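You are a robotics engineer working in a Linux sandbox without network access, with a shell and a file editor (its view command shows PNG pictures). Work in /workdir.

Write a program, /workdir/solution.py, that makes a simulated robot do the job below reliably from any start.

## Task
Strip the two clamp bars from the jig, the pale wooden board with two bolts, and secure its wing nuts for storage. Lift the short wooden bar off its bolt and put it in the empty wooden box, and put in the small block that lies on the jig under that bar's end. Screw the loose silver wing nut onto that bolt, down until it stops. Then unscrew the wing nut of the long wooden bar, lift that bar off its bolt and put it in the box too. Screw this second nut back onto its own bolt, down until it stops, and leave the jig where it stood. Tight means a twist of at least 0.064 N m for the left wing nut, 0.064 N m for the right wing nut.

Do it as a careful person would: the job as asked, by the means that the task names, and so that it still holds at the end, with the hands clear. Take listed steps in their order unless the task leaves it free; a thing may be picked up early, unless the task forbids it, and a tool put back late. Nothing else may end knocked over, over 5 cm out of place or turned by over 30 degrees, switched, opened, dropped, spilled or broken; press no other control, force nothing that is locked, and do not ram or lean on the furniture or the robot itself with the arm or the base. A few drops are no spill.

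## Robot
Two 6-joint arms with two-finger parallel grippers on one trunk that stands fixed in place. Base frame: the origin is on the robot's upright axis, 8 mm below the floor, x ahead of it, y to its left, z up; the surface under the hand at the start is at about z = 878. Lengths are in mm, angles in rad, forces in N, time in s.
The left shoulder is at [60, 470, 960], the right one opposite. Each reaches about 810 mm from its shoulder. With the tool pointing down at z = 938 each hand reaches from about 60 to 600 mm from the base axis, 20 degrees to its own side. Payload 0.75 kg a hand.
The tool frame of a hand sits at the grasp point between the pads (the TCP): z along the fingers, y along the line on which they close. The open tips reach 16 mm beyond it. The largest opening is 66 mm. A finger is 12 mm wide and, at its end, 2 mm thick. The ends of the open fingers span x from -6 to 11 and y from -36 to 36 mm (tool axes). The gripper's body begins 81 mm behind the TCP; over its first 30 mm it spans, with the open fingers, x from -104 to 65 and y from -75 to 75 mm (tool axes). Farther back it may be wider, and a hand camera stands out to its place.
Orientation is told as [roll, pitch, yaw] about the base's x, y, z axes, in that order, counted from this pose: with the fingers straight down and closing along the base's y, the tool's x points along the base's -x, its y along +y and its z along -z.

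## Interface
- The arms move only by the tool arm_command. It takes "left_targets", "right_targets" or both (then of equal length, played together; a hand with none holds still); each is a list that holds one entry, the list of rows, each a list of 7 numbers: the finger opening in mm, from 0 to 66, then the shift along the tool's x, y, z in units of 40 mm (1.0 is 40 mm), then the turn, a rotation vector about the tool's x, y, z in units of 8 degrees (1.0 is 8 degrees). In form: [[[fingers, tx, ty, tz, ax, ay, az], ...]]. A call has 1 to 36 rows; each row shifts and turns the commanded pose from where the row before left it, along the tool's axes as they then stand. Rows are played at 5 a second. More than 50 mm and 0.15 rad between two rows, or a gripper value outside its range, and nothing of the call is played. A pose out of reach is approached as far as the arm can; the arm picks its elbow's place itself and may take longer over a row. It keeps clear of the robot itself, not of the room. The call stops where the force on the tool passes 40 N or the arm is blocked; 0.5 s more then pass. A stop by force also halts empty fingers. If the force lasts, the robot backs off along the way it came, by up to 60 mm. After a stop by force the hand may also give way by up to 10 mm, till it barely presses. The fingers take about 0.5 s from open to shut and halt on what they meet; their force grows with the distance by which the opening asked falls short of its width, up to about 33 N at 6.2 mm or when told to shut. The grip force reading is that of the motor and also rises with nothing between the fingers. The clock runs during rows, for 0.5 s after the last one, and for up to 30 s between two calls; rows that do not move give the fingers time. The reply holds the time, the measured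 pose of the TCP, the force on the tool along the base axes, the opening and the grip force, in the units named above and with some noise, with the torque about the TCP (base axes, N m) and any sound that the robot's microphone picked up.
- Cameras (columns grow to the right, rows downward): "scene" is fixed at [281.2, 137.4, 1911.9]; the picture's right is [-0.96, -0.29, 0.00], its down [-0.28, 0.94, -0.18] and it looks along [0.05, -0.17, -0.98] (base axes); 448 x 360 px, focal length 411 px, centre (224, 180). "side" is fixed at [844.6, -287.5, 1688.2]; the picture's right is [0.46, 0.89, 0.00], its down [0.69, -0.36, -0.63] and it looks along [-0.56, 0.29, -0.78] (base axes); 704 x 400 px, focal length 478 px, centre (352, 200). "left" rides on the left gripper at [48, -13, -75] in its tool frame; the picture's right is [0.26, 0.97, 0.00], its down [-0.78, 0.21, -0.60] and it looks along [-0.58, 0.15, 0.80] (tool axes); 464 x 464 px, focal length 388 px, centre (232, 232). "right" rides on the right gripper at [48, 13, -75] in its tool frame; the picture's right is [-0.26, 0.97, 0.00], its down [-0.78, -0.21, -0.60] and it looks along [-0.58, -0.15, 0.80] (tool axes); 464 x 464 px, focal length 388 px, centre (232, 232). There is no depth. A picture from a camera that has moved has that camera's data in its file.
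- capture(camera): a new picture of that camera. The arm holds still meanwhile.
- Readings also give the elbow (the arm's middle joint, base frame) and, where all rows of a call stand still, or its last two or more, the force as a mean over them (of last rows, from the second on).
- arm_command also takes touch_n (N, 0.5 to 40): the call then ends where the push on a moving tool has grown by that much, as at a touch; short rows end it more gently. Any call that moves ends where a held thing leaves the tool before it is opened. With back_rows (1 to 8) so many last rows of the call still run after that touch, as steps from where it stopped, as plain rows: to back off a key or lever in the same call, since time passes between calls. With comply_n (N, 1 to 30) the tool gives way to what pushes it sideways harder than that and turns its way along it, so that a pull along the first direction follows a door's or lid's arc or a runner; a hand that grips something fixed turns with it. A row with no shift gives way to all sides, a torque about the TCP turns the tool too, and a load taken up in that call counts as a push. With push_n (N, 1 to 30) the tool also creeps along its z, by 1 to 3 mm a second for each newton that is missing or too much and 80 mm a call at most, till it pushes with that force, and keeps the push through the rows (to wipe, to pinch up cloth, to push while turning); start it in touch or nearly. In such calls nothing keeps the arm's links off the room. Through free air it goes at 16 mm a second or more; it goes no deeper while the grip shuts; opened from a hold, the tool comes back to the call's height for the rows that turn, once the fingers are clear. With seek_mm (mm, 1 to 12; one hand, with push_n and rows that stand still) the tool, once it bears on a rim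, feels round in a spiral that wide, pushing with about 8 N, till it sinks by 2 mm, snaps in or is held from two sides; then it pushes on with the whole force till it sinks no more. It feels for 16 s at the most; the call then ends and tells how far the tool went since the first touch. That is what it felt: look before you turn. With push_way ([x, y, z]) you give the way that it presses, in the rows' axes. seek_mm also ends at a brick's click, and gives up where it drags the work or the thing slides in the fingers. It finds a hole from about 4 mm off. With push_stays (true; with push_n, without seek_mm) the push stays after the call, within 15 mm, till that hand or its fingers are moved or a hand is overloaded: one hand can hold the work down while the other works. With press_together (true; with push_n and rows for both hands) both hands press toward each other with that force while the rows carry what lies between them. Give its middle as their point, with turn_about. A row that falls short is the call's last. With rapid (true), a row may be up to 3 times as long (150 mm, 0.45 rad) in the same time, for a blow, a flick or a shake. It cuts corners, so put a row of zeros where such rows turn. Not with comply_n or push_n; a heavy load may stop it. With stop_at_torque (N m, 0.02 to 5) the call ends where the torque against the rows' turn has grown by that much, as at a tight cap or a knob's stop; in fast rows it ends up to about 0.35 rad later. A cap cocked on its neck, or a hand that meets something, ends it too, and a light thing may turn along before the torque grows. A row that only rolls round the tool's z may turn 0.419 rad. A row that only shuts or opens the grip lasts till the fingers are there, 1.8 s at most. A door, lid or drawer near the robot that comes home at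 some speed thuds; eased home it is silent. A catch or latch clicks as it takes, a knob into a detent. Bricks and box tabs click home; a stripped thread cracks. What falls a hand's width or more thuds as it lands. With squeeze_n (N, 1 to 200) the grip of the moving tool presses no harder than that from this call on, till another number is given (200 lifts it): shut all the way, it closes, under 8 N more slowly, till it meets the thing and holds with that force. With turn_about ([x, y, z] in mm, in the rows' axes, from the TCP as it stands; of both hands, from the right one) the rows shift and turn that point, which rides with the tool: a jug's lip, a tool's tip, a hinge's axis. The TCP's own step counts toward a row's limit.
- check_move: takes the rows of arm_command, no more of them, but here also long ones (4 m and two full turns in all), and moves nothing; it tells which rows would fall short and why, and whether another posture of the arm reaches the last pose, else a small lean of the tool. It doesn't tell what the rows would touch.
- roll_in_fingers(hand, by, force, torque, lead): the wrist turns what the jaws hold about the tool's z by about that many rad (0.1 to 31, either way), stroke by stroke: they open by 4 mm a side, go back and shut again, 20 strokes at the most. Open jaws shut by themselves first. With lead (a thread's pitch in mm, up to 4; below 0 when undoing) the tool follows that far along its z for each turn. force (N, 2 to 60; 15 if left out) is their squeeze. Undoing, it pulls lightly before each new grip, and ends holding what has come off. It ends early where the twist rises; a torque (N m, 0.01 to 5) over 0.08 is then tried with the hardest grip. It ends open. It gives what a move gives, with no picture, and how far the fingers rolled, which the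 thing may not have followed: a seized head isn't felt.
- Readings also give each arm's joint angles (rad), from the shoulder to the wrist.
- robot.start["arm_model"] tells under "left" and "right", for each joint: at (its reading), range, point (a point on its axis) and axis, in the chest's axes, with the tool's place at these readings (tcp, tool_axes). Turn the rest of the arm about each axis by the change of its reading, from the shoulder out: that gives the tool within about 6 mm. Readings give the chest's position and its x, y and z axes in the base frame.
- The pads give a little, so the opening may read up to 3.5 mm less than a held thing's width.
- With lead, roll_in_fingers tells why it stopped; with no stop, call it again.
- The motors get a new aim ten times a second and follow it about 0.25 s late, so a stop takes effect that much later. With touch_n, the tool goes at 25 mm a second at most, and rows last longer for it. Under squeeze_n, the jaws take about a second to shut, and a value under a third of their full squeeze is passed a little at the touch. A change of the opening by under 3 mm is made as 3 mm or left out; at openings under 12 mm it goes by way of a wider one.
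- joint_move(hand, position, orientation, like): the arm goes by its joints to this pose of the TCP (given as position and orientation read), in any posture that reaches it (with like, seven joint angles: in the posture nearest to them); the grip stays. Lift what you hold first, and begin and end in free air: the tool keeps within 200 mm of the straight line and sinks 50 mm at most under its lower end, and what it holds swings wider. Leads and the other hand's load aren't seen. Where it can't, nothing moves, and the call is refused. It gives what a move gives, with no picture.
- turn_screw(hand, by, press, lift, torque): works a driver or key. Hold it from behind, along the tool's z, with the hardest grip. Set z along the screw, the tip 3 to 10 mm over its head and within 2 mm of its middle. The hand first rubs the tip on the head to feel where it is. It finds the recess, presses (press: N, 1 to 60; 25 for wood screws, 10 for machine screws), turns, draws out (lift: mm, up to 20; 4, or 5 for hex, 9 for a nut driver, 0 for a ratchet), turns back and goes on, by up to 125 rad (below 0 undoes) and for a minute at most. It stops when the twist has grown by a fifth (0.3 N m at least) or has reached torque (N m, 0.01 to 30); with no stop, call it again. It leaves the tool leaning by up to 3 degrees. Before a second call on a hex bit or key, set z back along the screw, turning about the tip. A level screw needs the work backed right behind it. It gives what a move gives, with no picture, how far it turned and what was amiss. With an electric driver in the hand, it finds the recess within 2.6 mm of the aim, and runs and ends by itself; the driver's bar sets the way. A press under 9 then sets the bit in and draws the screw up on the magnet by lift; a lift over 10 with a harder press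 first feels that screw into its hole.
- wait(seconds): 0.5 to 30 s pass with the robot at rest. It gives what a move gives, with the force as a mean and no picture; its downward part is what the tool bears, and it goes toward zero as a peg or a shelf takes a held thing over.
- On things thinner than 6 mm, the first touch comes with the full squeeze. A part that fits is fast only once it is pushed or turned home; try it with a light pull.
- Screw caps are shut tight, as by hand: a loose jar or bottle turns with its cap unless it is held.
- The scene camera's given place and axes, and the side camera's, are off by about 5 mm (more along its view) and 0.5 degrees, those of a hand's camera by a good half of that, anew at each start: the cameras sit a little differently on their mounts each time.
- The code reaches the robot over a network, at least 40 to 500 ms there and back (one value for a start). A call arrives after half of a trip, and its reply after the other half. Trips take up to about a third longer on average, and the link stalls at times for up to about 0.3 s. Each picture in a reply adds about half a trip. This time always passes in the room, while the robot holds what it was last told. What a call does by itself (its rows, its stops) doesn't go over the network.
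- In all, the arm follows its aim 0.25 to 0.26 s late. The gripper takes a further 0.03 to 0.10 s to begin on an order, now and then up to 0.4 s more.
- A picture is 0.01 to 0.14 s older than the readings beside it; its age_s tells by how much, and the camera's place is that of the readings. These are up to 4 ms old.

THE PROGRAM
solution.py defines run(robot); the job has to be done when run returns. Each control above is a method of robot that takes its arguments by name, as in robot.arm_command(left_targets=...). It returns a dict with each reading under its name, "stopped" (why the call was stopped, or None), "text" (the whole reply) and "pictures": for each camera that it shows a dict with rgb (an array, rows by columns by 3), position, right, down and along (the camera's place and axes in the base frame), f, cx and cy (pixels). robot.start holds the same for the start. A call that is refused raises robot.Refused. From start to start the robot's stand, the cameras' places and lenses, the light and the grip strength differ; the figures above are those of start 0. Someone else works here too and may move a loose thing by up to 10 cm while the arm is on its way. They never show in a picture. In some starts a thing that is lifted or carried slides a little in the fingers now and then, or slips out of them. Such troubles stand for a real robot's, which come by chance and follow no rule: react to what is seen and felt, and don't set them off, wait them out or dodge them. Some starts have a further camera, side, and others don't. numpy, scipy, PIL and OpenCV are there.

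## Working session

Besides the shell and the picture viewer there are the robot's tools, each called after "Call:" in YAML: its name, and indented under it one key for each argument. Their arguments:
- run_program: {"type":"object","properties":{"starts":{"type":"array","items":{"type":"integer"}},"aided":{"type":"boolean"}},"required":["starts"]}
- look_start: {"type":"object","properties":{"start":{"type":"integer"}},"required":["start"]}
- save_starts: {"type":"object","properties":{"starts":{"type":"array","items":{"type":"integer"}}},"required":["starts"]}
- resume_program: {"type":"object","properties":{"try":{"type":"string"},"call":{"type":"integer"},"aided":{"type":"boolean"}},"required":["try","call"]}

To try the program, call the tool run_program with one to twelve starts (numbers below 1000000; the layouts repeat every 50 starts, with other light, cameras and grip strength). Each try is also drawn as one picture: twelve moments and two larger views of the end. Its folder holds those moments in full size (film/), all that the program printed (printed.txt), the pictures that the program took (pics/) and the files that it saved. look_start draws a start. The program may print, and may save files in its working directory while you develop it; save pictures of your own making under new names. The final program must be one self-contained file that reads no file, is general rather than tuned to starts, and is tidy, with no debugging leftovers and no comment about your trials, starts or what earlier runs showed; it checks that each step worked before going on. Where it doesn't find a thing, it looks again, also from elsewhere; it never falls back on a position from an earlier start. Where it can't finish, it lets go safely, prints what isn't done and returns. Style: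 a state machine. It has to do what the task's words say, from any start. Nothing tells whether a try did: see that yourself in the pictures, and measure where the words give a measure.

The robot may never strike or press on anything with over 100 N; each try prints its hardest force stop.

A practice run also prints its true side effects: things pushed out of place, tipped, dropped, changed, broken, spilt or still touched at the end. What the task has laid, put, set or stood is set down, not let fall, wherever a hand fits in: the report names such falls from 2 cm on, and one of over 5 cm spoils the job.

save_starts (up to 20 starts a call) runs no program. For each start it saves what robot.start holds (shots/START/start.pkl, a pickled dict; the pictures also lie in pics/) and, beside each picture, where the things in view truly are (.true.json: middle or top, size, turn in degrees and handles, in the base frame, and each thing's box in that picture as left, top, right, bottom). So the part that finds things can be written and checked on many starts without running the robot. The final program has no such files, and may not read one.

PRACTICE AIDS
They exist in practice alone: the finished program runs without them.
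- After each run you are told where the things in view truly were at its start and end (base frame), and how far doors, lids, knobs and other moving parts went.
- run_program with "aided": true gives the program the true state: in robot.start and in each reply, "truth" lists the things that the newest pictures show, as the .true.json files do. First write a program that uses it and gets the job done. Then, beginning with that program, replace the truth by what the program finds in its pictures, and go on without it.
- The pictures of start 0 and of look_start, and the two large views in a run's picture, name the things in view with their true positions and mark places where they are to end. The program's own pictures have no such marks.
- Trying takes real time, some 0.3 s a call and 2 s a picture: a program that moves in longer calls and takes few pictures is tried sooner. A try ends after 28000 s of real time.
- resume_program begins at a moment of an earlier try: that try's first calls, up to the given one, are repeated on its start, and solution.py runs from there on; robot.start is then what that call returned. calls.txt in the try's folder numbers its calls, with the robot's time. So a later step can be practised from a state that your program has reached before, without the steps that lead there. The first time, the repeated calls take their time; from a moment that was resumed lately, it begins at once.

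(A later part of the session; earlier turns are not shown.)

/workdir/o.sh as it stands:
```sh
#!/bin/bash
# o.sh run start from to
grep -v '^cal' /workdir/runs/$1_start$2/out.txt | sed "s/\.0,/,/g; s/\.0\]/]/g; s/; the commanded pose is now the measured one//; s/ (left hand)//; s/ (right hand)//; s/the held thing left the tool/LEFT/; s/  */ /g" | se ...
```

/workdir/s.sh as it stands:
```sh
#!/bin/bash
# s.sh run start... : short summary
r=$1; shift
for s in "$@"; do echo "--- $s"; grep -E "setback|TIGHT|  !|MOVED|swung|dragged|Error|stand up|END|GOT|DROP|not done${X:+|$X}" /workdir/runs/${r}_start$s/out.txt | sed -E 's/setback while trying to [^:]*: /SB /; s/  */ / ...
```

```bash
cd /workdir && ls && wc -l src/* && ./s.sh 031 205 | tail -50
```

```text
dev
mkx.sh
o.sh
o2.sh
out.txt
pics
runs
s.sh
shots
solution.py
src
src_029
start0
   81 src/a_geom.py
  184 src/b_shape.py
  220 src/c_see.py
  333 src/d_arm.py
  295 src/e_bench.py
  403 src/f_move.py
  245 src/g_nuts.py
  179 src/h_job.py
 1940 total
--- 205
SB the fingers did not close on the right wing nut
SB the right wing nut sits askew in the hand
SB the right wing nut is not where it should be on its bolt
5 SB no hand can get hold of the right wing nut
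not done: screw the loose nut down
not done: unscrew the long bar's nut
not done: put the long bar in the box
not done: screw the second nut back down
not done: leave the where it stood
END 265/452 -2,10,0 y-1 t5
```

```bash
cd /workdir && cat s.sh o2.sh mkx.sh; ls dev; ls runs 2>/dev/null | tail; ls -d */ 
```

```text
#!/bin/bash
# s.sh run start... : short summary
r=$1; shift
for s in "$@"; do echo "--- $s"; grep -E "setback|TIGHT|  !|MOVED|swung|dragged|Error|stand up|END|GOT|DROP|not done${X:+|$X}" /workdir/runs/${r}_start$s/out.txt | sed -E 's/setback while trying to [^:]*: /SB /; s/  */ /g; s/; the commanded.*//; s/ \(the readings.*//; s/the held thing left the tool/LEFT/; s/the force on the tool passed its limit/FORCE/; s/(h[0-9.]+) [-0-9 ]*\| ([0-9]+) ([-0-9]+ ){6}/\1 n\2 /; s/ jig / /; s/stopped in row//' | uniq -c | sed -E 's/^ *1 //; s/^ +//' | cut -c1-${W:-110} | head -${N:-22}; done
#!/bin/bash
# o2.sh run start pattern lines width : log from the first line that matches
/workdir/o.sh $1 $2 1 2000 ${5:-150} | sed -n "/$3/,\$p" | head -${4:-30}
#!/bin/bash
cd /workdir; cat src/[a-z]_*[a-z].py dev/hx.py "$@" > solution.py
an.py
ba.py
base0.py
base1.py
br.py
chk.py
data.py
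dbg.py
e1.py
e2.py
e3.py
e4.py
e5.py
e6.py
e7.py
ed.py
eng.py
f1.py
fingers.pkl
h1.py
hb.py
hb2.py
hb3.py
hx.py
jigfit.pkl
jumps.py
kin.py
lag.py
ld.py
m1.py
m2.py
m3.py
m4.py
m5.py
m6.py
m7.py
m8.py
m9.py
mont.py
n1.py
n2.py
nutfit.pkl
plan.py
reach.py
reach2.py
summ.py
t1.py
t2.py
tr.py
vis0.py
vw.py
x0.py
x1.py
x10.py
x2.py
x3.py
x4.py
x5.py
x6.py
x7.py
x8.py
x9.py
031_start205
031_start210
031_start214
031_start220
031_start223
031_start233
031_start27
031_start3
031_start31
031_start46
dev/
pics/
runs/
shots/
src/
src_029/
start0/
```

```bash
cd /workdir && cat src/a_geom.py src/b_shape.py src/c_see.py
```

```text
import copy
from collections import Counter
from enum import Enum
from itertools import cycle

import cv2
import numpy as np
from scipy.ndimage import map_coordinates
from scipy.spatial import ConvexHull
from scipy.spatial.transform import Rotation

# ---------------------------------------------------------------- geometry
# Lengths are in mm and angles in rad. A pose is a 4 x 4 matrix.

UP = np.array([0.0, 0.0, 1.0])
SIDES = np.array([(1, 0), (-1, 0), (0, 1), (0, -1)])


def unit(vector):
    return vector / np.maximum(np.linalg.norm(vector, axis=-1, keepdims=True), 1e-12)


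def wrap(angle, period=2 * np.pi):
    return (angle + period / 2) % period - period / 2


def turn(vector):
    return Rotation.from_rotvec(vector).as_matrix()


def turn_vector(rotation):
    return Rotation.from_matrix(rotation).as_rotvec()


def pose(place=(0, 0, 0), rotation=None):
    matrix = np.eye(4)
    matrix[:3, 3] = place
    if rotation is not None:
        matrix[:3, :3] = rotation
    return matrix


def flat_pose(x, y, z, yaw=0.0):
    return pose((x, y, z), turn(UP * yaw))


def inverse(matrix):
    return pose(-matrix[:3, :3].T @ matrix[:3, 3], matrix[:3, :3].T)


def apply(matrix, points):
    return np.asarray(points, float) @ np.swapaxes(matrix[..., :3, :3], -1, -2) + (
        matrix[:3, 3] if matrix.ndim == 2 else matrix[:, None, :3, 3])


def raised(matrix, height):
    return pose(UP * height) @ matrix


def heading(matrix):
    return np.arctan2(matrix[1, 0], matrix[0, 0])


def nudged(matrix, steps):
    """The pose after a step (shift, turn about its origin) in base axes; steps may be a stack."""
    steps = np.asarray(steps, float)
    result = np.tile(matrix, steps.shape[:-1] + (1, 1))
    result[..., :3, :3] = turn(steps[..., 3:]) @ matrix[:3, :3]
    result[..., :3, 3] += steps[..., :3]
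    return result


def gap(points, place, corners):
    """How near a set of points comes to the upright block round some corners that are given in a frame."""
    local = apply(inverse(place), points)
    return np.maximum(corners.min(0) - local, local - corners.max(0)).max(-1).min(-1)


def step_between(start, end):
    return np.r_[end[:3, 3] - start[:3, 3], turn_vector(end[:3, :3] @ start[:3, :3].T)]


# ---------------------------------------------------------------- shapes

class Solid:
    """A convex part of a thing, with the edges by which a camera can know it.

    brightness is +1 where the part is brighter than what lies around it, -1 where darker and
    0 where either may be. With rim only the edges of its top count.
    """

    def __init__(self, corners, brightness=0, rim=False):
        self.corners = np.asarray(corners, float)
        self.brightness, self.rim = brightness, rim
        hull = ConvexHull(self.corners)
        self.planes = np.unique(hull.equations.round(6), axis=0)
        ends, normals = [], []
        for face, neighbours in enumerate(hull.neighbors):
            for corner, other in enumerate(neighbours):
                pair = hull.equations[[face, other], :3]
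                wanted = not rim or pair[:, 2].max() > 0.9
                if wanted and other > face and pair[0] @ pair[1] < 0.9995:
                    ends.append(np.delete(hull.simplices[face], corner))
                    normals.append(pair[np.argsort(pair[:, 2])])
        self.ends = np.array(ends, int).reshape(-1, 2)
        self.normals = np.array(normals).reshape(-1, 2, 3)
        self.sharp = (self.normals[:, 0] * self.normals[:, 1]).sum(1) < 0.6

    def shifted(self, shift):
        return Solid(self.corners + shift, self.brightness, self.rim)

    def edges_seen(self, eye):
        facing = (self.normals * (eye - self.corners[self.ends[:, 0]])[:, None]).sum(2) > 0
        return np.flatnonzero((facing[:, 0] != facing[:, 1]) | (facing.all(1) & self.sharp))

    def hides(self, points, eye):
        near = points @ self.planes[:, :3].T + self.planes[:, 3] + 0.05
        rate = (eye - points) @ self.planes[:, :3].T
        share = -near / np.where(abs(rate) < 1e-9, 1e-9, rate)
        enter = np.where(rate < 0, share, 0).max(1).clip(0)
        leave = np.where(rate >= 0, share, 1).min(1).clip(max=1)
        return enter < leave


class Strokes:
    """Edges that are given one by one: start, end, and the way out of the part that they bound."""

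    def __init__(self, strokes, brightness):
        strokes = np.asarray(strokes, float)
        self.corners = strokes[:, :2].reshape(-1, 3)
        self.ends = np.arange(len(self.corners)).reshape(-1, 2)
        self.normals = strokes[:, 2:]
        self.brightness = brightness

    def edges_seen(self, eye):
        return range(len(self.ends))

    def hides(self, points, eye):
        return np.zeros(len(points), bool)


def cuboid(centre, size):
    signs = np.array([[x, y, z] for x in (-1, 1) for y in (-1, 1) for z in (-1, 1)])
    return np.asarray(centre, float) + signs * np.asarray(size) / 2


def lathed(profile, centre=(0, 0, 0), sides=20):
    angles = np.arange(sides) * 2 * np.pi / sides
    return np.array([[radius * np.cos(a), radius * np.sin(a), z]
                     for radius, z in profile for a in angles]) + centre


def bore(radius, centre):
    ring = lathed([(radius, 0)], sides=12)
    return Strokes(np.stack([ring + centre, np.roll(ring, 1, 0) + centre, ring], 1), brightness=-1)


class Outline:
    """Points along the edges of a thing that can be seen from one place, in the thing's frame."""

    def __init__(self, solids, eye, spacing, others=()):
        rows = []
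        for number, solid in enumerate(solids):
            for edge in solid.edges_seen(eye):
                first, last = solid.ends[edge]
                start, end = solid.corners[first], solid.corners[last]
                span = np.linalg.norm(np.cross(end - start, unit(eye - start)))
                count = max(1, round(span / spacing))
                for share in (np.arange(count) + 0.5) / count:
                    rows.append([*(start + share * (end - start)), *unit(end - start),
                                 *solid.normals[edge, 0], solid.brightness, min(1, span / spacing),
                                 number, first, last, share])
        rows = np.array(rows).reshape(-1, 15)
        for solid in solids:
            rows = rows[~solid.hides(rows[:, :3], eye)]
        for relation, other in others:
            for solid in other:
                rows = rows[~solid.hides(apply(relation, rows[:, :3]), apply(relation, eye))]
        self.rows = rows
        self.points, self.tangents, outward = rows[:, :3], rows[:, 3:6], rows[:, 6:9]
        self.tangents *= np.sign((np.cross(self.tangents, outward) * (self.points - eye)).sum(1))[:, None]
        self.brightness, self.weights = rows[:, 9], rows[:, 10]


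# The jig's frame lies in the middle of the board's top: x away from the robot, y to its left.
# The board rests on its near edge and on a runner, so it slopes.
BOARD_SIZE = np.array([185.0, 356.0, 9.0])
BOARD_ON_TABLE = pose((0, 0, 16.8), turn([0, -np.radians(4.6), 0]))
BOLTS = {"left": np.array([-4.6, -34.7, 0.0]), "right": np.array([-18.0, -132.8, 0.0])}
BOLT_HEIGHT, PITCH = 54.9, 1.27
THREAD_TOP, THREAD_END = 54.0, 27.5     # the heights between which a nut runs
BOARD = Solid(cuboid((0, 0, -BOARD_SIZE[2] / 2), BOARD_SIZE), brightness=1, rim=True)
BOARD_EDGES = [cuboid(np.r_[side * BOARD_SIZE[:2], -BOARD_SIZE[2]] / 2, np.where(np.r_[side, 0] == 0, BOARD_SIZE, 4))
               for side in SIDES]
BOLT_SHAPES = {side: Solid(lathed([(3.17, 0), (3.17, BOLT_HEIGHT - 0.9), (2.3, BOLT_HEIGHT)], foot))
               for side, foot in BOLTS.items()}
JIG_SHAPE = [BOARD, *BOLT_SHAPES.values()]
JIG_FROM_BOLT = {side: [part.shifted(-foot - UP * BOLT_HEIGHT) for part in JIG_SHAPE] for side, foot in BOLTS.items()}

# The frames of the loose things lie in the middle of their undersides.
BOX_SIZE, BOX_WALL, BOX_FLOOR = np.array([140.0, 240.0, 60.0]), 7.0, 5.0
BOX_SHAPE = [Solid(cuboid(np.r_[side * (BOX_SIZE[:2] - BOX_WALL) / 2, BOX_SIZE[2] / 2],
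                          np.where(np.r_[side, 0] == 0, BOX_SIZE, BOX_WALL)), brightness=1, rim=True)
             for side in SIDES]
SHORT_BAR_SIZE = np.array([104.8, 27.0, 12.0])
LONG_BAR_SIZE = np.array([171.5, 27.0, 12.0])
BLOCK_SIZE = np.array([36.0, 21.0, 14.0])
NUT_SIZE = np.array([29.4, 17.4, 16.0])
WING = [(6.1, 1.5), (10.4, 4.1), (14.7, 11.4), (14.4, 14.5), (13.3, 15.9), (10.0, 14.9), (4.8, 8.6)]
NUT_SHAPE = [Solid(lathed([(8.7, 0.6), (8.7, 1.4)]), rim=True), Solid(lathed([(6.5, 1.4), (4.55, 8.5)]))] + [
    Solid([(side * radius, y, z) for radius, z in WING for y in (-1.0, 1.0)]) for side in (-1, 1)]
NUT_BORE = bore(3.1, (0, 0, 8.5))
TOPPLED = pose((0, -8.0, 8.3), turn([-np.radians(118), 0, 0]))      # a nut that rests on its rim and its wings
NUT_FACES = [(NUT_SIZE, NUT_SHAPE + [NUT_BORE]),
             (np.array([29.4, 22.0, 16.0]), [Solid(apply(TOPPLED, part.corners)) for part in NUT_SHAPE])]


def slab_faces(size, drilled=False):
    """The size and shape of a slab as it lies flat, and as it stands on its edge. A hole counts threefold."""
    faces = [(sides, [Solid(cuboid((0, 0, sides[2] / 2), sides))]) for sides in (size, size[[0, 2, 1]])]
    if drilled:
        faces[0][1].extend([bore(3.75, UP * size[2])] * 3)
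    return faces


# The gripper, in the tool's frame.
FINGERTIP = 16.0
FROM_FINGERTIP = pose((-3, 0, -FINGERTIP))      # the tool's frame, from the middle of the shut fingertips
TURNING_HAND = 110.0                            # how far from its axis the gripper's body reaches


def finger_edges(opening):
    strokes = []
    for side in (-1, 1):
        back, front, outer = (np.array([x, side * (opening / 2 + y), FINGERTIP])
                              for x, y in ((-1.7, 0.05), (8.0, 0.0), (8.05, 2.35)))
        inner_way, outer_way = np.array([-0.364, side * 0.101, -1]), np.array([0.204, side * 0.429, -1])
        strokes += [(back + (1.4, 0, 0), front - (1.4, 0, 0), (0, -side, 0)),
                    (back + 1.5 * inner_way, back + 45 * inner_way, (0, -side, 0)),
                    (outer + 1.5 * outer_way, outer + 22 * outer_way, (1, side, 1))]
    return [Strokes(strokes, brightness=-1)]


def finger_bodies(opening):
    blade = [(-2.7, -1, 17), (9, -1, 17), (9, 3.4, 17), (-28, 5.5, -55), (24, 5.5, -55), (24, 34, -55), (-28, 34, -55)]
    root = [(14, 10, -8), (28, 4, -40), (30, 40, -30), (0, 40, -30)]
    return [(np.array(part) + (0, opening / 2, 0)) * (1, side, 1) for side in (-1, 1) for part in (blade, root)]


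def hand_points(opening):
    """Points on the fingers and on the front of the gripper's body, to judge its clearance by."""
    fingers = [(x, side * (opening / 2 + y), FINGERTIP - back) for back in (0, 6, 13, 21, 30, 40, 50, 62)
               for x in np.linspace(-1.7 - 0.364 * back, 8 + 0.204 * back, 2 + back // 18)
               for y in (0.1 * back, 2.35 + 0.43 * back) for side in (-1, 1)]
    rail = [(x, y, -76) for x in (-30, 30) for y in range(-80, 81, 20)]
    ends = [(x, y, -68) for x in (-110, -92, -74, 52, 70) for y in (-27, -9, 9, 27)]
    return np.array(fingers + rail + ends, float)


def camera_mount(side):
    mirror = 1 if side == "right" else -1
    axes = np.array([[-0.2565 * mirror, 0.9665, 0], [-0.7757, -0.205 * mirror, -0.5968],
                     [-0.577, -0.1535 * mirror, 0.802]]).T
    return pose((48, 13 * mirror, -75), Rotation.from_matrix(axes).as_matrix())


# ---------------------------------------------------------------- pictures

class Picture:
    """One picture, the camera's pose in the base frame, and the edges that it shows."""

    BINS = 16

    def __init__(self, shot):
        self.rgb = shot["rgb"].astype(np.float32)
        self.focus = shot["f"]
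        self.centre = np.array([shot["cx"], shot["cy"]]) - 0.5
        self.size = np.array(self.rgb.shape[1::-1])
        axes = np.array([shot["right"], shot["down"], shot["along"]]).T
        self.camera = pose(shot["position"], Rotation.from_matrix(axes).as_matrix())
        self.covered = np.zeros(self.rgb.shape[:2], np.uint8)
        self.smooth = cv2.GaussianBlur(self.rgb, (0, 0), 0.8)
        self.grey = self.smooth.mean(2)
        self.level = cv2.GaussianBlur(self.grey, (0, 0), 2.5) + 20
        self.maps = {}

    def project(self, points):
        local = apply(inverse(self.camera), points)
        return local[..., :2] / np.maximum(local[..., 2:], 1.0) * self.focus + self.centre

    def cover(self, corners):
        """Marks the part of the picture that a convex body hides."""
        hull = cv2.convexHull(self.project(corners).clip(-4000, 4000).astype(np.int32))
        cv2.fillConvexPoly(self.covered, hull, 1)
        self.maps = {}

    def without(self, bodies):
        """A copy in which these convex bodies are masked too."""
        picture = copy.copy(self)
        picture.covered, picture.maps = self.covered.copy(), {}
        for corners in bodies:
            ahead = corners[apply(inverse(self.camera), corners)[:, 2] > 10]
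            if len(ahead) > 2:
                picture.cover(ahead)
        return picture

    def shows(self, pixels, bare=True):
        inside = ((pixels >= 3) & (pixels <= self.size - 4)).all(-1)
        if not bare:
            return inside
        cells = np.clip(pixels + 0.5, 0, self.size - 1).astype(int)
        return inside & (self.covered[cells[..., 1], cells[..., 0]] == 0)

    def edge_maps(self, contrast, spread):
        """How much like an edge each pixel is, for each direction, signed and then unsigned."""
        if (contrast, 0) not in self.maps:
            dx, dy = (cv2.Scharr(self.grey, cv2.CV_32F, *d) / 32 / self.level for d in ((1, 0), (0, 1)))
            power = dx ** 2 + dy ** 2 + 1e-12
            strength = power / (power + contrast ** 2) * (self.covered == 0)
            signed = []
            for angle in np.arange(self.BINS) * 2 * np.pi / self.BINS:
                match = np.maximum(-(dx * np.cos(angle) + dy * np.sin(angle)), 0) ** 2 / power
                signed.append(cv2.GaussianBlur((strength * match ** 4).astype(np.float32), (0, 0), 0.7))
            half = self.BINS // 2
            self.maps[contrast, 0] = np.array(signed + [signed[k] + signed[k + half] for k in range(half)])
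        if (contrast, spread) not in self.maps:
            disc = cv2.getStructuringElement(cv2.MORPH_ELLIPSE, (2 * spread + 1,) * 2)
            self.maps[contrast, spread] = np.array([cv2.GaussianBlur(cv2.dilate(layer, disc), (0, 0), spread / 2)
                                                    for layer in self.maps[contrast, 0]])
        return self.maps[contrast, spread]

    def trace(self, outline, poses):
        """Where the outline falls in the picture, and the outward normals there."""
        pixels = self.project(apply(poses, outline.points))
        along = unit(self.project(apply(poses, outline.points + 0.1 * outline.tangents)) - pixels)
        return pixels, np.stack([-along[..., 1], along[..., 0]], -1)

    def score(self, outline, poses, contrast, spread):
        """How well the outline lies on edges of the picture, for each of the poses."""
        maps = self.edge_maps(contrast, spread)
        pixels, normals = self.trace(outline, poses)
        bins = np.rint(np.arctan2(normals[..., 1], normals[..., 0]) * self.BINS / (2 * np.pi)).astype(int)
        half = self.BINS // 2
        bins = np.where(outline.brightness == 0, self.BINS + bins % half,
                        (bins + half * (outline.brightness < 0)) % self.BINS)
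        cells = np.clip(pixels + 0.5, 0, self.size - 1).astype(int)
        values = np.where(self.shows(pixels), maps[bins, cells[..., 1], cells[..., 0]] - 0.12, 0)
        return values @ outline.weights / max(outline.weights.sum(), 1.0)

    def nearest_edges(self, pixels, normals, brightness, reach):
        """How far along each normal an edge lies, and its contrast."""
        steps = np.arange(-reach - 1, reach + 1.01, 0.5)
        along = np.stack([-normals[:, 1], normals[:, 0]], 1)
        grid = (pixels[:, None, None] + normals[:, None, None] * steps[None, :, None, None]
                + along[:, None, None] * np.array([-1.0, 0.0, 1.0])[None, None, :, None])
        profile = map_coordinates(self.grey, [grid[..., 1], grid[..., 0]], order=1, mode="nearest").mean(2)
        slope = profile[:, :-2] - profile[:, 2:]
        slope = np.where(brightness[:, None] == 0, abs(slope), slope * brightness[:, None])
        before, middle, after = slope[:, :-2], slope[:, 1:-1], slope[:, 2:]
        peaks = np.where((middle >= before) & (middle > after), middle, 0).clip(0)
        best = (np.sqrt(peaks) * np.exp(-0.5 * (steps[2:-2] / reach) ** 2 * 2)).argmax(1)
        row = np.arange(len(best)), best
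        bend = np.minimum(before[row] - 2 * middle[row] + after[row], -1e-6)
        offsets = steps[2:-2][best] + np.clip((before[row] - after[row]) / (2 * bend), -1, 1) / 2
        level = map_coordinates(self.level, [pixels[:, 1], pixels[:, 0]], order=1, mode="nearest")
        return offsets, peaks[row] / level * self.shows(pixels)


class Fit:
    """Lays a shape on the edges of a picture, starting from a guess of its pose.

    doubt holds the ways in which the guess may be off, one step of usual size per column.
    others lists (pose, solids) of things that may stand in front.
    """

    def __init__(self, picture, solids, guess, doubt, contrast, others=(), spacing=4.0):
        self.picture, self.solids, self.guess, self.doubt = picture, solids, guess, doubt
        self.contrast, self.others, self.spacing = contrast, others, spacing
        self.state = np.zeros(doubt.shape[1])
        self.pose = guess
        self.support = self.seen = self.merit = self.length = 0.0

    def poses(self, states):
        return nudged(self.guess, states @ self.doubt.T)

    def outline(self, spacing):
        eye = apply(inverse(self.pose), self.picture.camera[:3, 3])
        return Outline(self.solids, eye, spacing * np.linalg.norm(eye) / self.picture.focus,
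                       [(inverse(place) @ self.pose, solids) for place, solids in self.others])

    def slopes(self, outline):
        pixels, normals = self.picture.trace(outline, self.pose)
        moved = self.picture.project(apply(self.poses(self.state + 1e-3 * np.eye(len(self.state))), outline.points))
        return pixels, normals, (((moved - pixels) * normals).sum(2) / 1e-3).T

    def search(self, spreads=(8, 5, 3, 2, 1), samples=1200):
        """Tries many poses, from coarse to fine, and keeps the best."""
        outline = self.outline(2 * self.spacing)
        if len(outline.points) < 6:
            return self
        random = np.random.default_rng(0)
        pixels, _, slopes = self.slopes(outline)
        slopes = slopes[self.picture.shows(pixels)]
        size = len(self.state)
        states = random.normal(size=(2 * samples, size)) * 1.2
        for spread in spreads:
            merits = self.picture.score(outline, self.poses(states), self.contrast, spread)
            merits -= 0.004 * (states ** 2).sum(1)
            order = np.argsort(-merits)
            best = states[order[:samples // 30]]
            grip = slopes.T @ slopes / max(len(slopes), 1) / (0.6 * spread) ** 2 + 4 * np.eye(size)
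            jitter = random.normal(size=(samples, size)) @ np.linalg.cholesky(np.linalg.inv(grip)).T
            states = np.vstack([best, best[random.integers(len(best), size=samples)] + jitter])
        self.state = best[0]
        self.pose = self.poses(self.state)
        return self

    def polish(self, reaches=(3, 2, 1.5), noise=1.0):
        """Brings the pose to a fraction of a pixel, and judges how well the picture bears it out."""
        for reach in reaches:
            outline = self.outline(self.spacing)
            if len(outline.points) < 6:
                return self
            pixels, normals, slopes = self.slopes(outline)
            offsets, contrasts = self.picture.nearest_edges(pixels, normals, outline.brightness, reach)
            trust = outline.weights * contrasts ** 2 / (contrasts ** 2 + self.contrast ** 2)
            change = np.zeros(len(self.state))
            for _ in range(4):
                misses = offsets - slopes @ change
                weights = trust / (1 + (3 * misses / reach) ** 2) / noise ** 2
                stiffness = slopes.T @ (slopes * weights[:, None]) + np.eye(len(change))
                change = np.linalg.solve(stiffness, slopes.T @ (weights * offsets) - self.state)
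            self.state = self.state + change
            self.pose = self.poses(self.state)
        shown = outline.weights * self.picture.shows(pixels)
        self.seen = shown.sum() / outline.weights.sum()
        self.support = (trust * (abs(misses) < 1.0)).sum() / max(shown.sum(), 1.0)
        self.merit = self.picture.score(outline, self.pose[None], self.contrast, 1)[0]
        self.spread = self.doubt @ np.linalg.inv(stiffness) @ self.doubt.T
        self.length = outline.weights.sum()
        return self


def doubt_about(guess, shifts, turns, frame=None):
    """Steps for a Fit: shifts along, and turns about, the axes of a frame (the guess's own if none)."""
    frame = guess if frame is None else frame
    axes = frame[:3, :3]
    steps = np.zeros((6, 6))
    steps[:3, :3] = axes * shifts
    steps[3:, 3:] = axes * turns
    steps[:3, 3:] = np.cross(steps[3:, 3:].T, guess[:3, 3] - frame[:3, 3]).T
    return steps


def sweep(picture, solids, candidates, shifts, turns, contrast, spread, others=(), keep=5, spacing=4.0):
    """Fits a shape that may lie anywhere. candidates holds one stack of poses for each way it may be turned."""
    ranked = []
    for poses in candidates:
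        poses = poses[picture.shows(picture.project(poses[:, :3, 3]), bare=False)]
        if len(poses):
            outline = Fit(picture, solids, poses[len(poses) // 2], np.eye(6), contrast, others).outline(2 * spacing)
            scores = np.concatenate([picture.score(outline, part, contrast, spread)
                                     for part in np.array_split(poses, len(poses) // 2000 + 1)])
            ranked += [(scores[k], poses[k]) for k in np.argsort(-scores)[:10 * keep]]
    fits = []
    for _, guess in sorted(ranked, key=lambda entry: -entry[0]):
        steps = [abs(step_between(fit.guess, guess)) for fit in fits]
        if all(step[:3].max() > 2.5 * max(shifts) or step[5] > 3 * turns[2] for step in steps):
            fit = Fit(picture, solids, guess, doubt_about(guess, shifts, turns), contrast, others, spacing)
            fits.append(fit.search([s for s in (5, 3, 2, 1) if s <= spread], 400).polish())
            if len(fits) == keep:
                break
    return sorted(fits, key=lambda fit: -fit.merit)


def grid(frame, xs, ys, yaws, zs=(0.0,), base=np.eye(4)):
    """Candidates for a sweep, on a grid in a frame."""
    places = np.stack(np.meshgrid(xs, ys, zs), -1).reshape(-1, 3)
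    stacks = []
    for yaw in yaws:
        poses = np.tile(flat_pose(0, 0, 0, yaw), (len(places), 1, 1))
        poses[:, :3, 3] = places
        stacks.append(frame @ poses @ base)
    return stacks
```

```bash
cd /workdir && cat src/d_arm.py
```

```text
# ---------------------------------------------------------------- arms

JOINTS = [0, 1, 3, 4, 5, 6]
TOOL_DOWN = np.diag([-1.0, 1.0, -1.0])
WRIST = np.array([0.0, 0.0, -200.0])        # the wrist's centre in the tool's frame
EASY_REACH, FULL_REACH = 580.0, 597.0       # from the shoulder to the wrist's centre
ROLL_LIMIT = 2.9
OPEN = 66.0
ROW_SHIFT, ROW_TURN, ROWS_PER_CALL = 40.0, np.radians(8), 36
FRICTION = np.array([0.002, 0.019, 0.005, 0, 0, 0])     # how far a joint's aim must lead it before it moves


class Setback(Exception):
    """A step did not work out; the state machine decides how to go on."""


class Missing(Setback):
    """A thing is not where it was thought to be, and has to be looked for."""

    def __init__(self, thing, message):
        super().__init__(message)
        self.thing = thing


class Chain:
    """The kinematics of one arm."""

    def __init__(self, model, chest):
        self.rest = np.array(model["at"])[JOINTS]
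        self.points = np.array(model["point"])[JOINTS] + chest
        self.axes = unit(np.array(model["axis"])[JOINTS])
        self.tool = pose(np.array(model["tcp"]) + chest,
                         Rotation.from_matrix(np.array(model["tool_axes"]).T).as_matrix())

    def forward(self, joints):
        """The tool's pose, and how it moves with each joint."""
        link, points, axes = np.eye(4), [], []
        for point, axis, rotation in zip(self.points, self.axes, turn(self.axes * (joints - self.rest)[:, None])):
            points.append(apply(link, point))
            axes.append(link[:3, :3] @ axis)
            link = link @ pose(point - rotation @ point, rotation)
        tool = link @ self.tool
        return tool, np.vstack([np.cross(axes, tool[:3, 3] - points).T, np.transpose(axes)])

    def solve(self, target, joints):
        """The joint angles near the given ones that bring the tool closest to the target."""
        joints = np.array(joints, float)
        for _ in range(40):
            tool, slopes = self.forward(joints)
            change = np.linalg.solve(slopes, step_between(tool, target))
            joints += change * min(1.0, 0.3 / max(abs(change).max(), 1e-9))
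            joints[2] = max(joints[2], 0.3)
            if abs(change).max() < 1e-5:
                break
        return joints


class Arm:
    """Moves one hand to true poses, in spite of its readings' errors and its joints' friction."""

    def __init__(self, robot, side):
        start = robot.start
        self.robot, self.side = robot, side
        self.mirror = 1 if side == "left" else -1
        self.chain = Chain(start["arm_model"][side], np.array(start["chest position"]))
        self.errors = np.zeros(9)           # of the six joint readings, and of the arm's place
        self.read(start)
        self.aim_axes = self.reading[:3, :3]
        self.slack = np.zeros(6)            # where each joint's aim stands within its friction, -1 to 1
        self.asked_opening = OPEN
        self.told_mount = inverse(self.reading) @ Picture(start["pictures"][side]).camera
        self.mount = camera_mount(side)
        self.mount_spread = np.diag([3.0, 3.0, 3.0, 0.004, 0.004, 0.004]) ** 2
        spread = np.diag(np.r_[np.radians([1.5, 1.0, 1.0, 3.5, 3.0, 2.5]), 10, 10, 10]) ** 2
        tip = np.c_[self.chain.forward(self.joints)[1][:3], np.zeros((3, 3))]
        self.error_spread = np.linalg.inv(np.linalg.inv(spread) + tip.T @ tip / 8.0 ** 2)

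    def read(self, reply):
        self.reading = pose(reply[self.side + "_position"],
                            Rotation.from_euler("xyz", reply[self.side + "_orientation"]).as_matrix() @ TOOL_DOWN)
        self.joints = self.chain.solve(self.reading, np.array(reply[self.side + "_joint angles"])[JOINTS])
        self.force = np.array(reply[self.side + "_wrist_force"])
        self.twist = np.array(reply[self.side + "_moment"]) @ self.reading[:3, 2]
        self.opening = reply[self.side + "_opening"]
        self.reply = reply

    def tool_at(self, joints):
        return pose(self.errors[6:]) @ self.chain.forward(joints + self.errors[:6])[0]

    @property
    def tool(self):
        return self.tool_at(self.joints)

    @property
    def shoulder(self):
        return self.chain.points[1] + self.errors[6:]

    @property
    def spin(self):
        """How far the last joint has turned the tool clockwise."""
        return -self.mirror * self.joints[5]

    def stretch(self, tools):
        return np.linalg.norm(tools[..., :3, 3] + tools[..., :3, :3] @ WRIST - self.shoulder, axis=-1)

    def outward(self, point):
        return unit((point - self.shoulder) * (1, 1, 0))

    def roll_for(self, tools):
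        """About where the last joint stands for these poses of the tool."""
        outward = self.outward(tools[..., :3, 3] + tools[..., :3, :3] @ WRIST)
        across = np.cross(UP, outward)
        angle = np.arctan2(-(tools[..., :3, 0] * across).sum(-1), (tools[..., :3, 1] * across).sum(-1))
        return wrap(self.mirror * angle - self.errors[5])

    def reaches(self, tools, rise):
        """Whether the arm takes these poses with ease, and can rise from them."""
        inward = -(tools[..., :3, 2] * self.outward(tools[..., :3, 3])).sum(-1)
        return ((self.stretch(raised(tools, rise)) < EASY_REACH + 5) & (inward < 0.5)
                & (abs(self.roll_for(tools)) < ROLL_LIMIT - 0.5))

    def joints_for(self, target):
        outward = self.outward(apply(target, WRIST))
        guess = np.array([-self.mirror * np.arctan2(outward[1], outward[0]), 0.4, 1.1, 0, 1.5, self.roll_for(target)])
        joints = self.chain.solve(pose(-self.errors[6:]) @ target, guess + self.errors[:6]) - self.errors[:6]
        joints[5] = np.clip(wrap(joints[5]), -ROLL_LIMIT, ROLL_LIMIT)
        return joints

    def upright(self, point, spin=0.0, axis=UP):
        """The tool's pose at a point, pointing against an axis, with about this spin."""
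        across = unit(np.cross(axis, self.outward(point)))
        level = pose(point, np.column_stack([np.cross(axis, across), across, -axis]))
        return level @ flat_pose(0, 0, 0, spin - self.mirror * self.errors[5])

    def leaned(self, tool, pivot=None, reach=EASY_REACH):
        """The pose, leaned toward the shoulder about a point by as much as the arm's reach asks."""
        pivot = tool[:3, 3] if pivot is None else pivot
        axis = np.cross(self.outward(pivot), UP)
        for angle in np.radians(np.arange(0, 60, 0.5)):
            result = pose(pivot, turn(axis * angle)) @ pose(-pivot) @ tool
            if self.stretch(result) <= reach:
                break
        return result

    def send(self, rows, **options):
        """Plays rows of (opening, shift, turn), in mm and rad. Tells why they were stopped, if they were."""
        for first in range(0, len(rows), ROWS_PER_CALL):
            part = np.array(rows[first:first + ROWS_PER_CALL], float)
            scaled = part / np.r_[1, [ROW_SHIFT] * 3, [ROW_TURN] * 3]
            self.read(self.robot.arm_command(**{self.side + "_targets": [scaled.tolist()]}, **options))
            self.asked_opening = part[-1, 0]
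            for row in part:
                self.aim_axes = self.aim_axes @ turn(row[4:])
            if self.reply["stopped"] or "out of reach" in self.reply["text"]:
                self.aim_axes = self.reading[:3, :3]
                self.slack[:] = 0
                return self.reply["stopped"] or "out of reach"
        return None

    def follow(self, path, opening=None, rest=1, **options):
        """Leads the joints along a path, each ahead by its friction."""
        opening = self.asked_opening if opening is None else opening
        start, slack, last, aims = self.joints, self.slack.copy(), self.joints, []
        for joints in path:
            wanted = np.where(abs(joints - last) > 1e-4, np.sign(joints - last), slack)
            if abs(wanted - slack)[1] > 0.5:
                aims.append(last + (wanted - self.slack) * FRICTION)
            slack, last = wanted, joints
            aims.append(joints + (slack - self.slack) * FRICTION)
        lag = self.aim_axes @ self.reading[:3, :3].T
        rows, before = [], self.chain.forward(start)[0]
        for aim in aims:
            step = step_between(before, self.chain.forward(aim)[0])
            parts = int(max(np.linalg.norm(step[:3]) / ROW_SHIFT, np.linalg.norm(step[3:]) / ROW_TURN)) + 1
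            for part in [step / parts] * parts:
                rows.append([opening, *(part[:3] @ lag @ before[:3, :3]), *(part[3:] @ before[:3, :3])])
                before = nudged(before, part)
        stopped = self.send(rows + [[opening] + [0] * 6] * rest, **options)
        if not stopped:
            moved = self.joints - start
            stuck = self.slack + (aims[-1] - self.joints) / np.maximum(FRICTION, 1e-3)
            self.slack = np.where(abs(moved) > 0.02, slack, np.clip(stuck, -1, 1))
        return stopped

    def path(self, start, goal, pace, rate=0.12):
        """Joint angles that take the wrist along a straight line, by at most pace mm and rate rad a step."""
        before, after = (self.chain.forward(joints)[0] for joints in (start, goal))
        first, last = apply(before, WRIST), apply(after, WRIST)
        swing = abs(goal - start)
        shift = max(np.linalg.norm(last - first), np.linalg.norm((after - before)[:3, 3]))
        angle = np.hypot(swing[5] + swing[0], 1.2 * np.linalg.norm((after - before)[:3, 2]))
        count = int(max(shift / pace, angle / rate)) + 1
        path = []
        for share in np.arange(1, count + 1) / count:
            joints = start + share * (goal - start)
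            tool = self.chain.forward(joints)[0]
            tool[:3, 3] += first + share * (last - first) - apply(tool, WRIST)
            path.append(self.chain.solve(tool, joints))
        return path

    def move(self, target, opening=None, pace=35.0, **options):
        """Goes straight to a true pose."""
        return self.follow(self.path(self.joints, self.joints_for(target), pace), opening, **options)

    def lower(self, target, sideways=0.8):
        """Comes down the last stretch to a pose, and corrects what the fingertips are still off by."""
        for _ in range(3):
            if self.move(target, pace=8.0) or (self.tool - target)[2, 3] < 1.5:
                break
        self.ease()
        tip = apply(target, UP * FINGERTIP)
        for _ in range(2):
            if np.hypot(*apply(inverse(self.tool), tip)[:2]) > sideways:
                self.trim(tip, FINGERTIP)

    def ease(self):
        """Takes back most of the lead that the shoulder's aim has, so that the hand does not creep on."""
        change = np.zeros(6)
        change[1] = -0.6 * self.slack[1] * FRICTION[1]
        step = inverse(self.chain.forward(self.joints)[0]) @ self.chain.forward(self.joints + change)[0]
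        self.send([[self.asked_opening, *step[:3, 3], *turn_vector(step[:3, :3])]])
        self.slack[1] *= 0.4

    def settle(self, target, sideways=0.8, lengthways=1.5, tries=6):
        """Corrects the tool's pose until it is within these distances of the target."""
        for attempt in range(tries + 1):
            miss = step_between(self.tool, target)
            local = miss[:3] @ target[:3, :3]
            if np.hypot(*local[:2]) < sideways and abs(local[2]) < lengthways and np.linalg.norm(miss[3:]) < 0.03:
                return True
            if attempt == tries:
                return False
            slopes = self.chain.forward(self.joints + self.errors[:6])[1]
            change = np.linalg.solve(slopes, miss)
            if np.linalg.norm(miss[:3]) > 8 or np.linalg.norm(miss[3:]) > 0.022:
                self.move(target, pace=15.0)
                continue
            weights = np.array([1, 1, 1, 40, 40, 100.0])
            free = [0, 2, 3, 4, 5]
            change[:] = 0
            change[free] = np.linalg.lstsq(slopes[:, free] * weights[:, None], miss * weights, rcond=None)[0]
            self.follow([self.joints + change])

    def trim(self, point, reach):
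        """Brings the tool's axis onto a point that lies this far beyond the TCP, by the joints that do not stick."""
        tool = self.tool
        slopes = self.chain.forward(self.joints + self.errors[:6])[1][:, [0, 3, 4]]
        shifts = tool[:3, :2].T @ (slopes[:3] + np.cross(slopes[3:].T, tool[:3, 2] * reach).T)
        miss = apply(inverse(tool), point)[:2]
        change = np.zeros(6)
        change[[0, 3, 4]] = np.linalg.lstsq(np.vstack([shifts, 30 * slopes[3:]]), np.r_[miss, 0, 0, 0], rcond=None)[0]
        self.follow([self.joints + change], rest=0)

    def dip_row(self, depth, opening):
        """A row that moves the aim along the tool's axis by the elbow alone, which sticks less than the shoulder."""
        tool, slopes = self.chain.forward(self.joints)
        change = np.zeros(6)
        change[2:] = np.linalg.solve(np.vstack([tool[:3, 2] @ slopes[:3, 2:], slopes[3:, 2:]]), [depth, 0, 0, 0])
        return [opening, *(tool[:3, :3].T @ slopes[:3] @ change), 0, 0, 0]

    def roll_rows(self, angle, opening, advance=0.0, rate=0.41):
        """Rows that turn the tool about its own axis; above 0 is clockwise as seen from behind it."""
        count = int(abs(angle) / rate) + 1
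        return [[opening, 0, 0, advance / count, 0, 0, angle / count]] * count

    def grip(self, opening, squeeze=200.0):
        self.send([[opening] + [0] * 6] * 2, squeeze_n=squeeze)

    def look(self):
        """A picture from this hand, with the camera at its true pose and the fingers masked."""
        picture = Picture(self.robot.capture(camera=self.side)["pictures"][self.side])
        self.reading = picture.camera @ inverse(self.told_mount)
        self.joints = self.chain.solve(self.reading, self.joints)
        return self.place_camera(picture)

    def place_camera(self, picture):
        picture.camera = self.tool @ self.mount
        picture.covered[:] = 0
        for body in finger_bodies(self.opening):
            picture.cover(apply(self.tool, body))
        return picture

    def calibrate_mount(self, picture):
        """Finds how the camera sits on the hand, from the fingers that it shows."""
        picture.covered[:] = 0
        tool = self.tool
        lever = doubt_about(tool, np.ones(3), np.ones(3), pose(picture.camera[:3, 3], tool[:3, :3]))
        fit = Fit(picture, finger_edges(self.opening), tool, lever @ np.linalg.cholesky(self.mount_spread), 0.04)
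        fit.search((5, 3, 2, 1), 600).polish()
        if fit.support > 0.5:
            self.mount = inverse(fit.pose) @ picture.camera
            spread = np.linalg.solve(lever, np.linalg.solve(lever, fit.spread).T)
            self.mount_spread = spread + np.diag([0.2, 0.2, 0.2, 5e-4, 5e-4, 5e-4]) ** 2
        self.place_camera(picture)
        return fit.support > 0.5

    def calibrate_joints(self, picture, solids, landmark):
        """Finds the errors of the joint readings, from a thing whose pose is taken as known."""
        def effect():
            lever = doubt_about(landmark, np.ones(3), np.ones(3), pose(self.tool[:3, 3]))
            return -lever @ np.c_[self.chain.forward(self.joints + self.errors[:6])[1], np.eye(6)[:, :3]]

        noise = np.diag([1.0, 1.0, 1.0, 0.003, 0.003, 0.004]) ** 2
        doubt = np.linalg.cholesky(effect() @ self.error_spread @ effect().T + 4 * noise)
        fit = Fit(picture, solids, landmark, doubt, 0.08).search((12, 8, 5, 3, 2, 1), 2000).polish()
        if fit.support < 0.5 or fit.seen < 0.3:
            return False
        seen, prior = inverse(picture.camera) @ fit.pose, self.errors
        for _ in range(3):
            slopes = effect()
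            gain = self.error_spread @ slopes.T @ np.linalg.inv(slopes @ self.error_spread @ slopes.T + noise + fit.spread)
            miss = step_between(landmark, self.tool @ self.mount @ seen)
            self.errors = prior + gain @ (miss + slopes @ (self.errors - prior))
        self.error_spread = self.error_spread - gain @ slopes @ self.error_spread
        self.place_camera(picture)
        return True

    def facing(self, point, distance, axes):
        """A pose with about these axes, from which the camera has a point in the clear part of its picture."""
        sight = apply(self.mount, distance * unit(np.array([0.0, -0.28, 1.0])))
        return self.leaned(pose(point, axes) @ pose(-sight), point)

    def view_pose(self, point, distance, bearing=None):
        """A pose for looking down at a point, along a bearing or else away from the shoulder."""
        if bearing is None:
            return self.facing(point, distance, self.upright(point)[:3, :3])
        ahead = TOOL_DOWN @ self.mount[:3, 2]
        return self.facing(point, distance, turn(UP * (bearing - np.arctan2(ahead[1], ahead[0]))) @ TOOL_DOWN)

    @property
    def parked(self):
        return self.upright(self.shoulder + (220, -self.mirror * 110, 150))
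```

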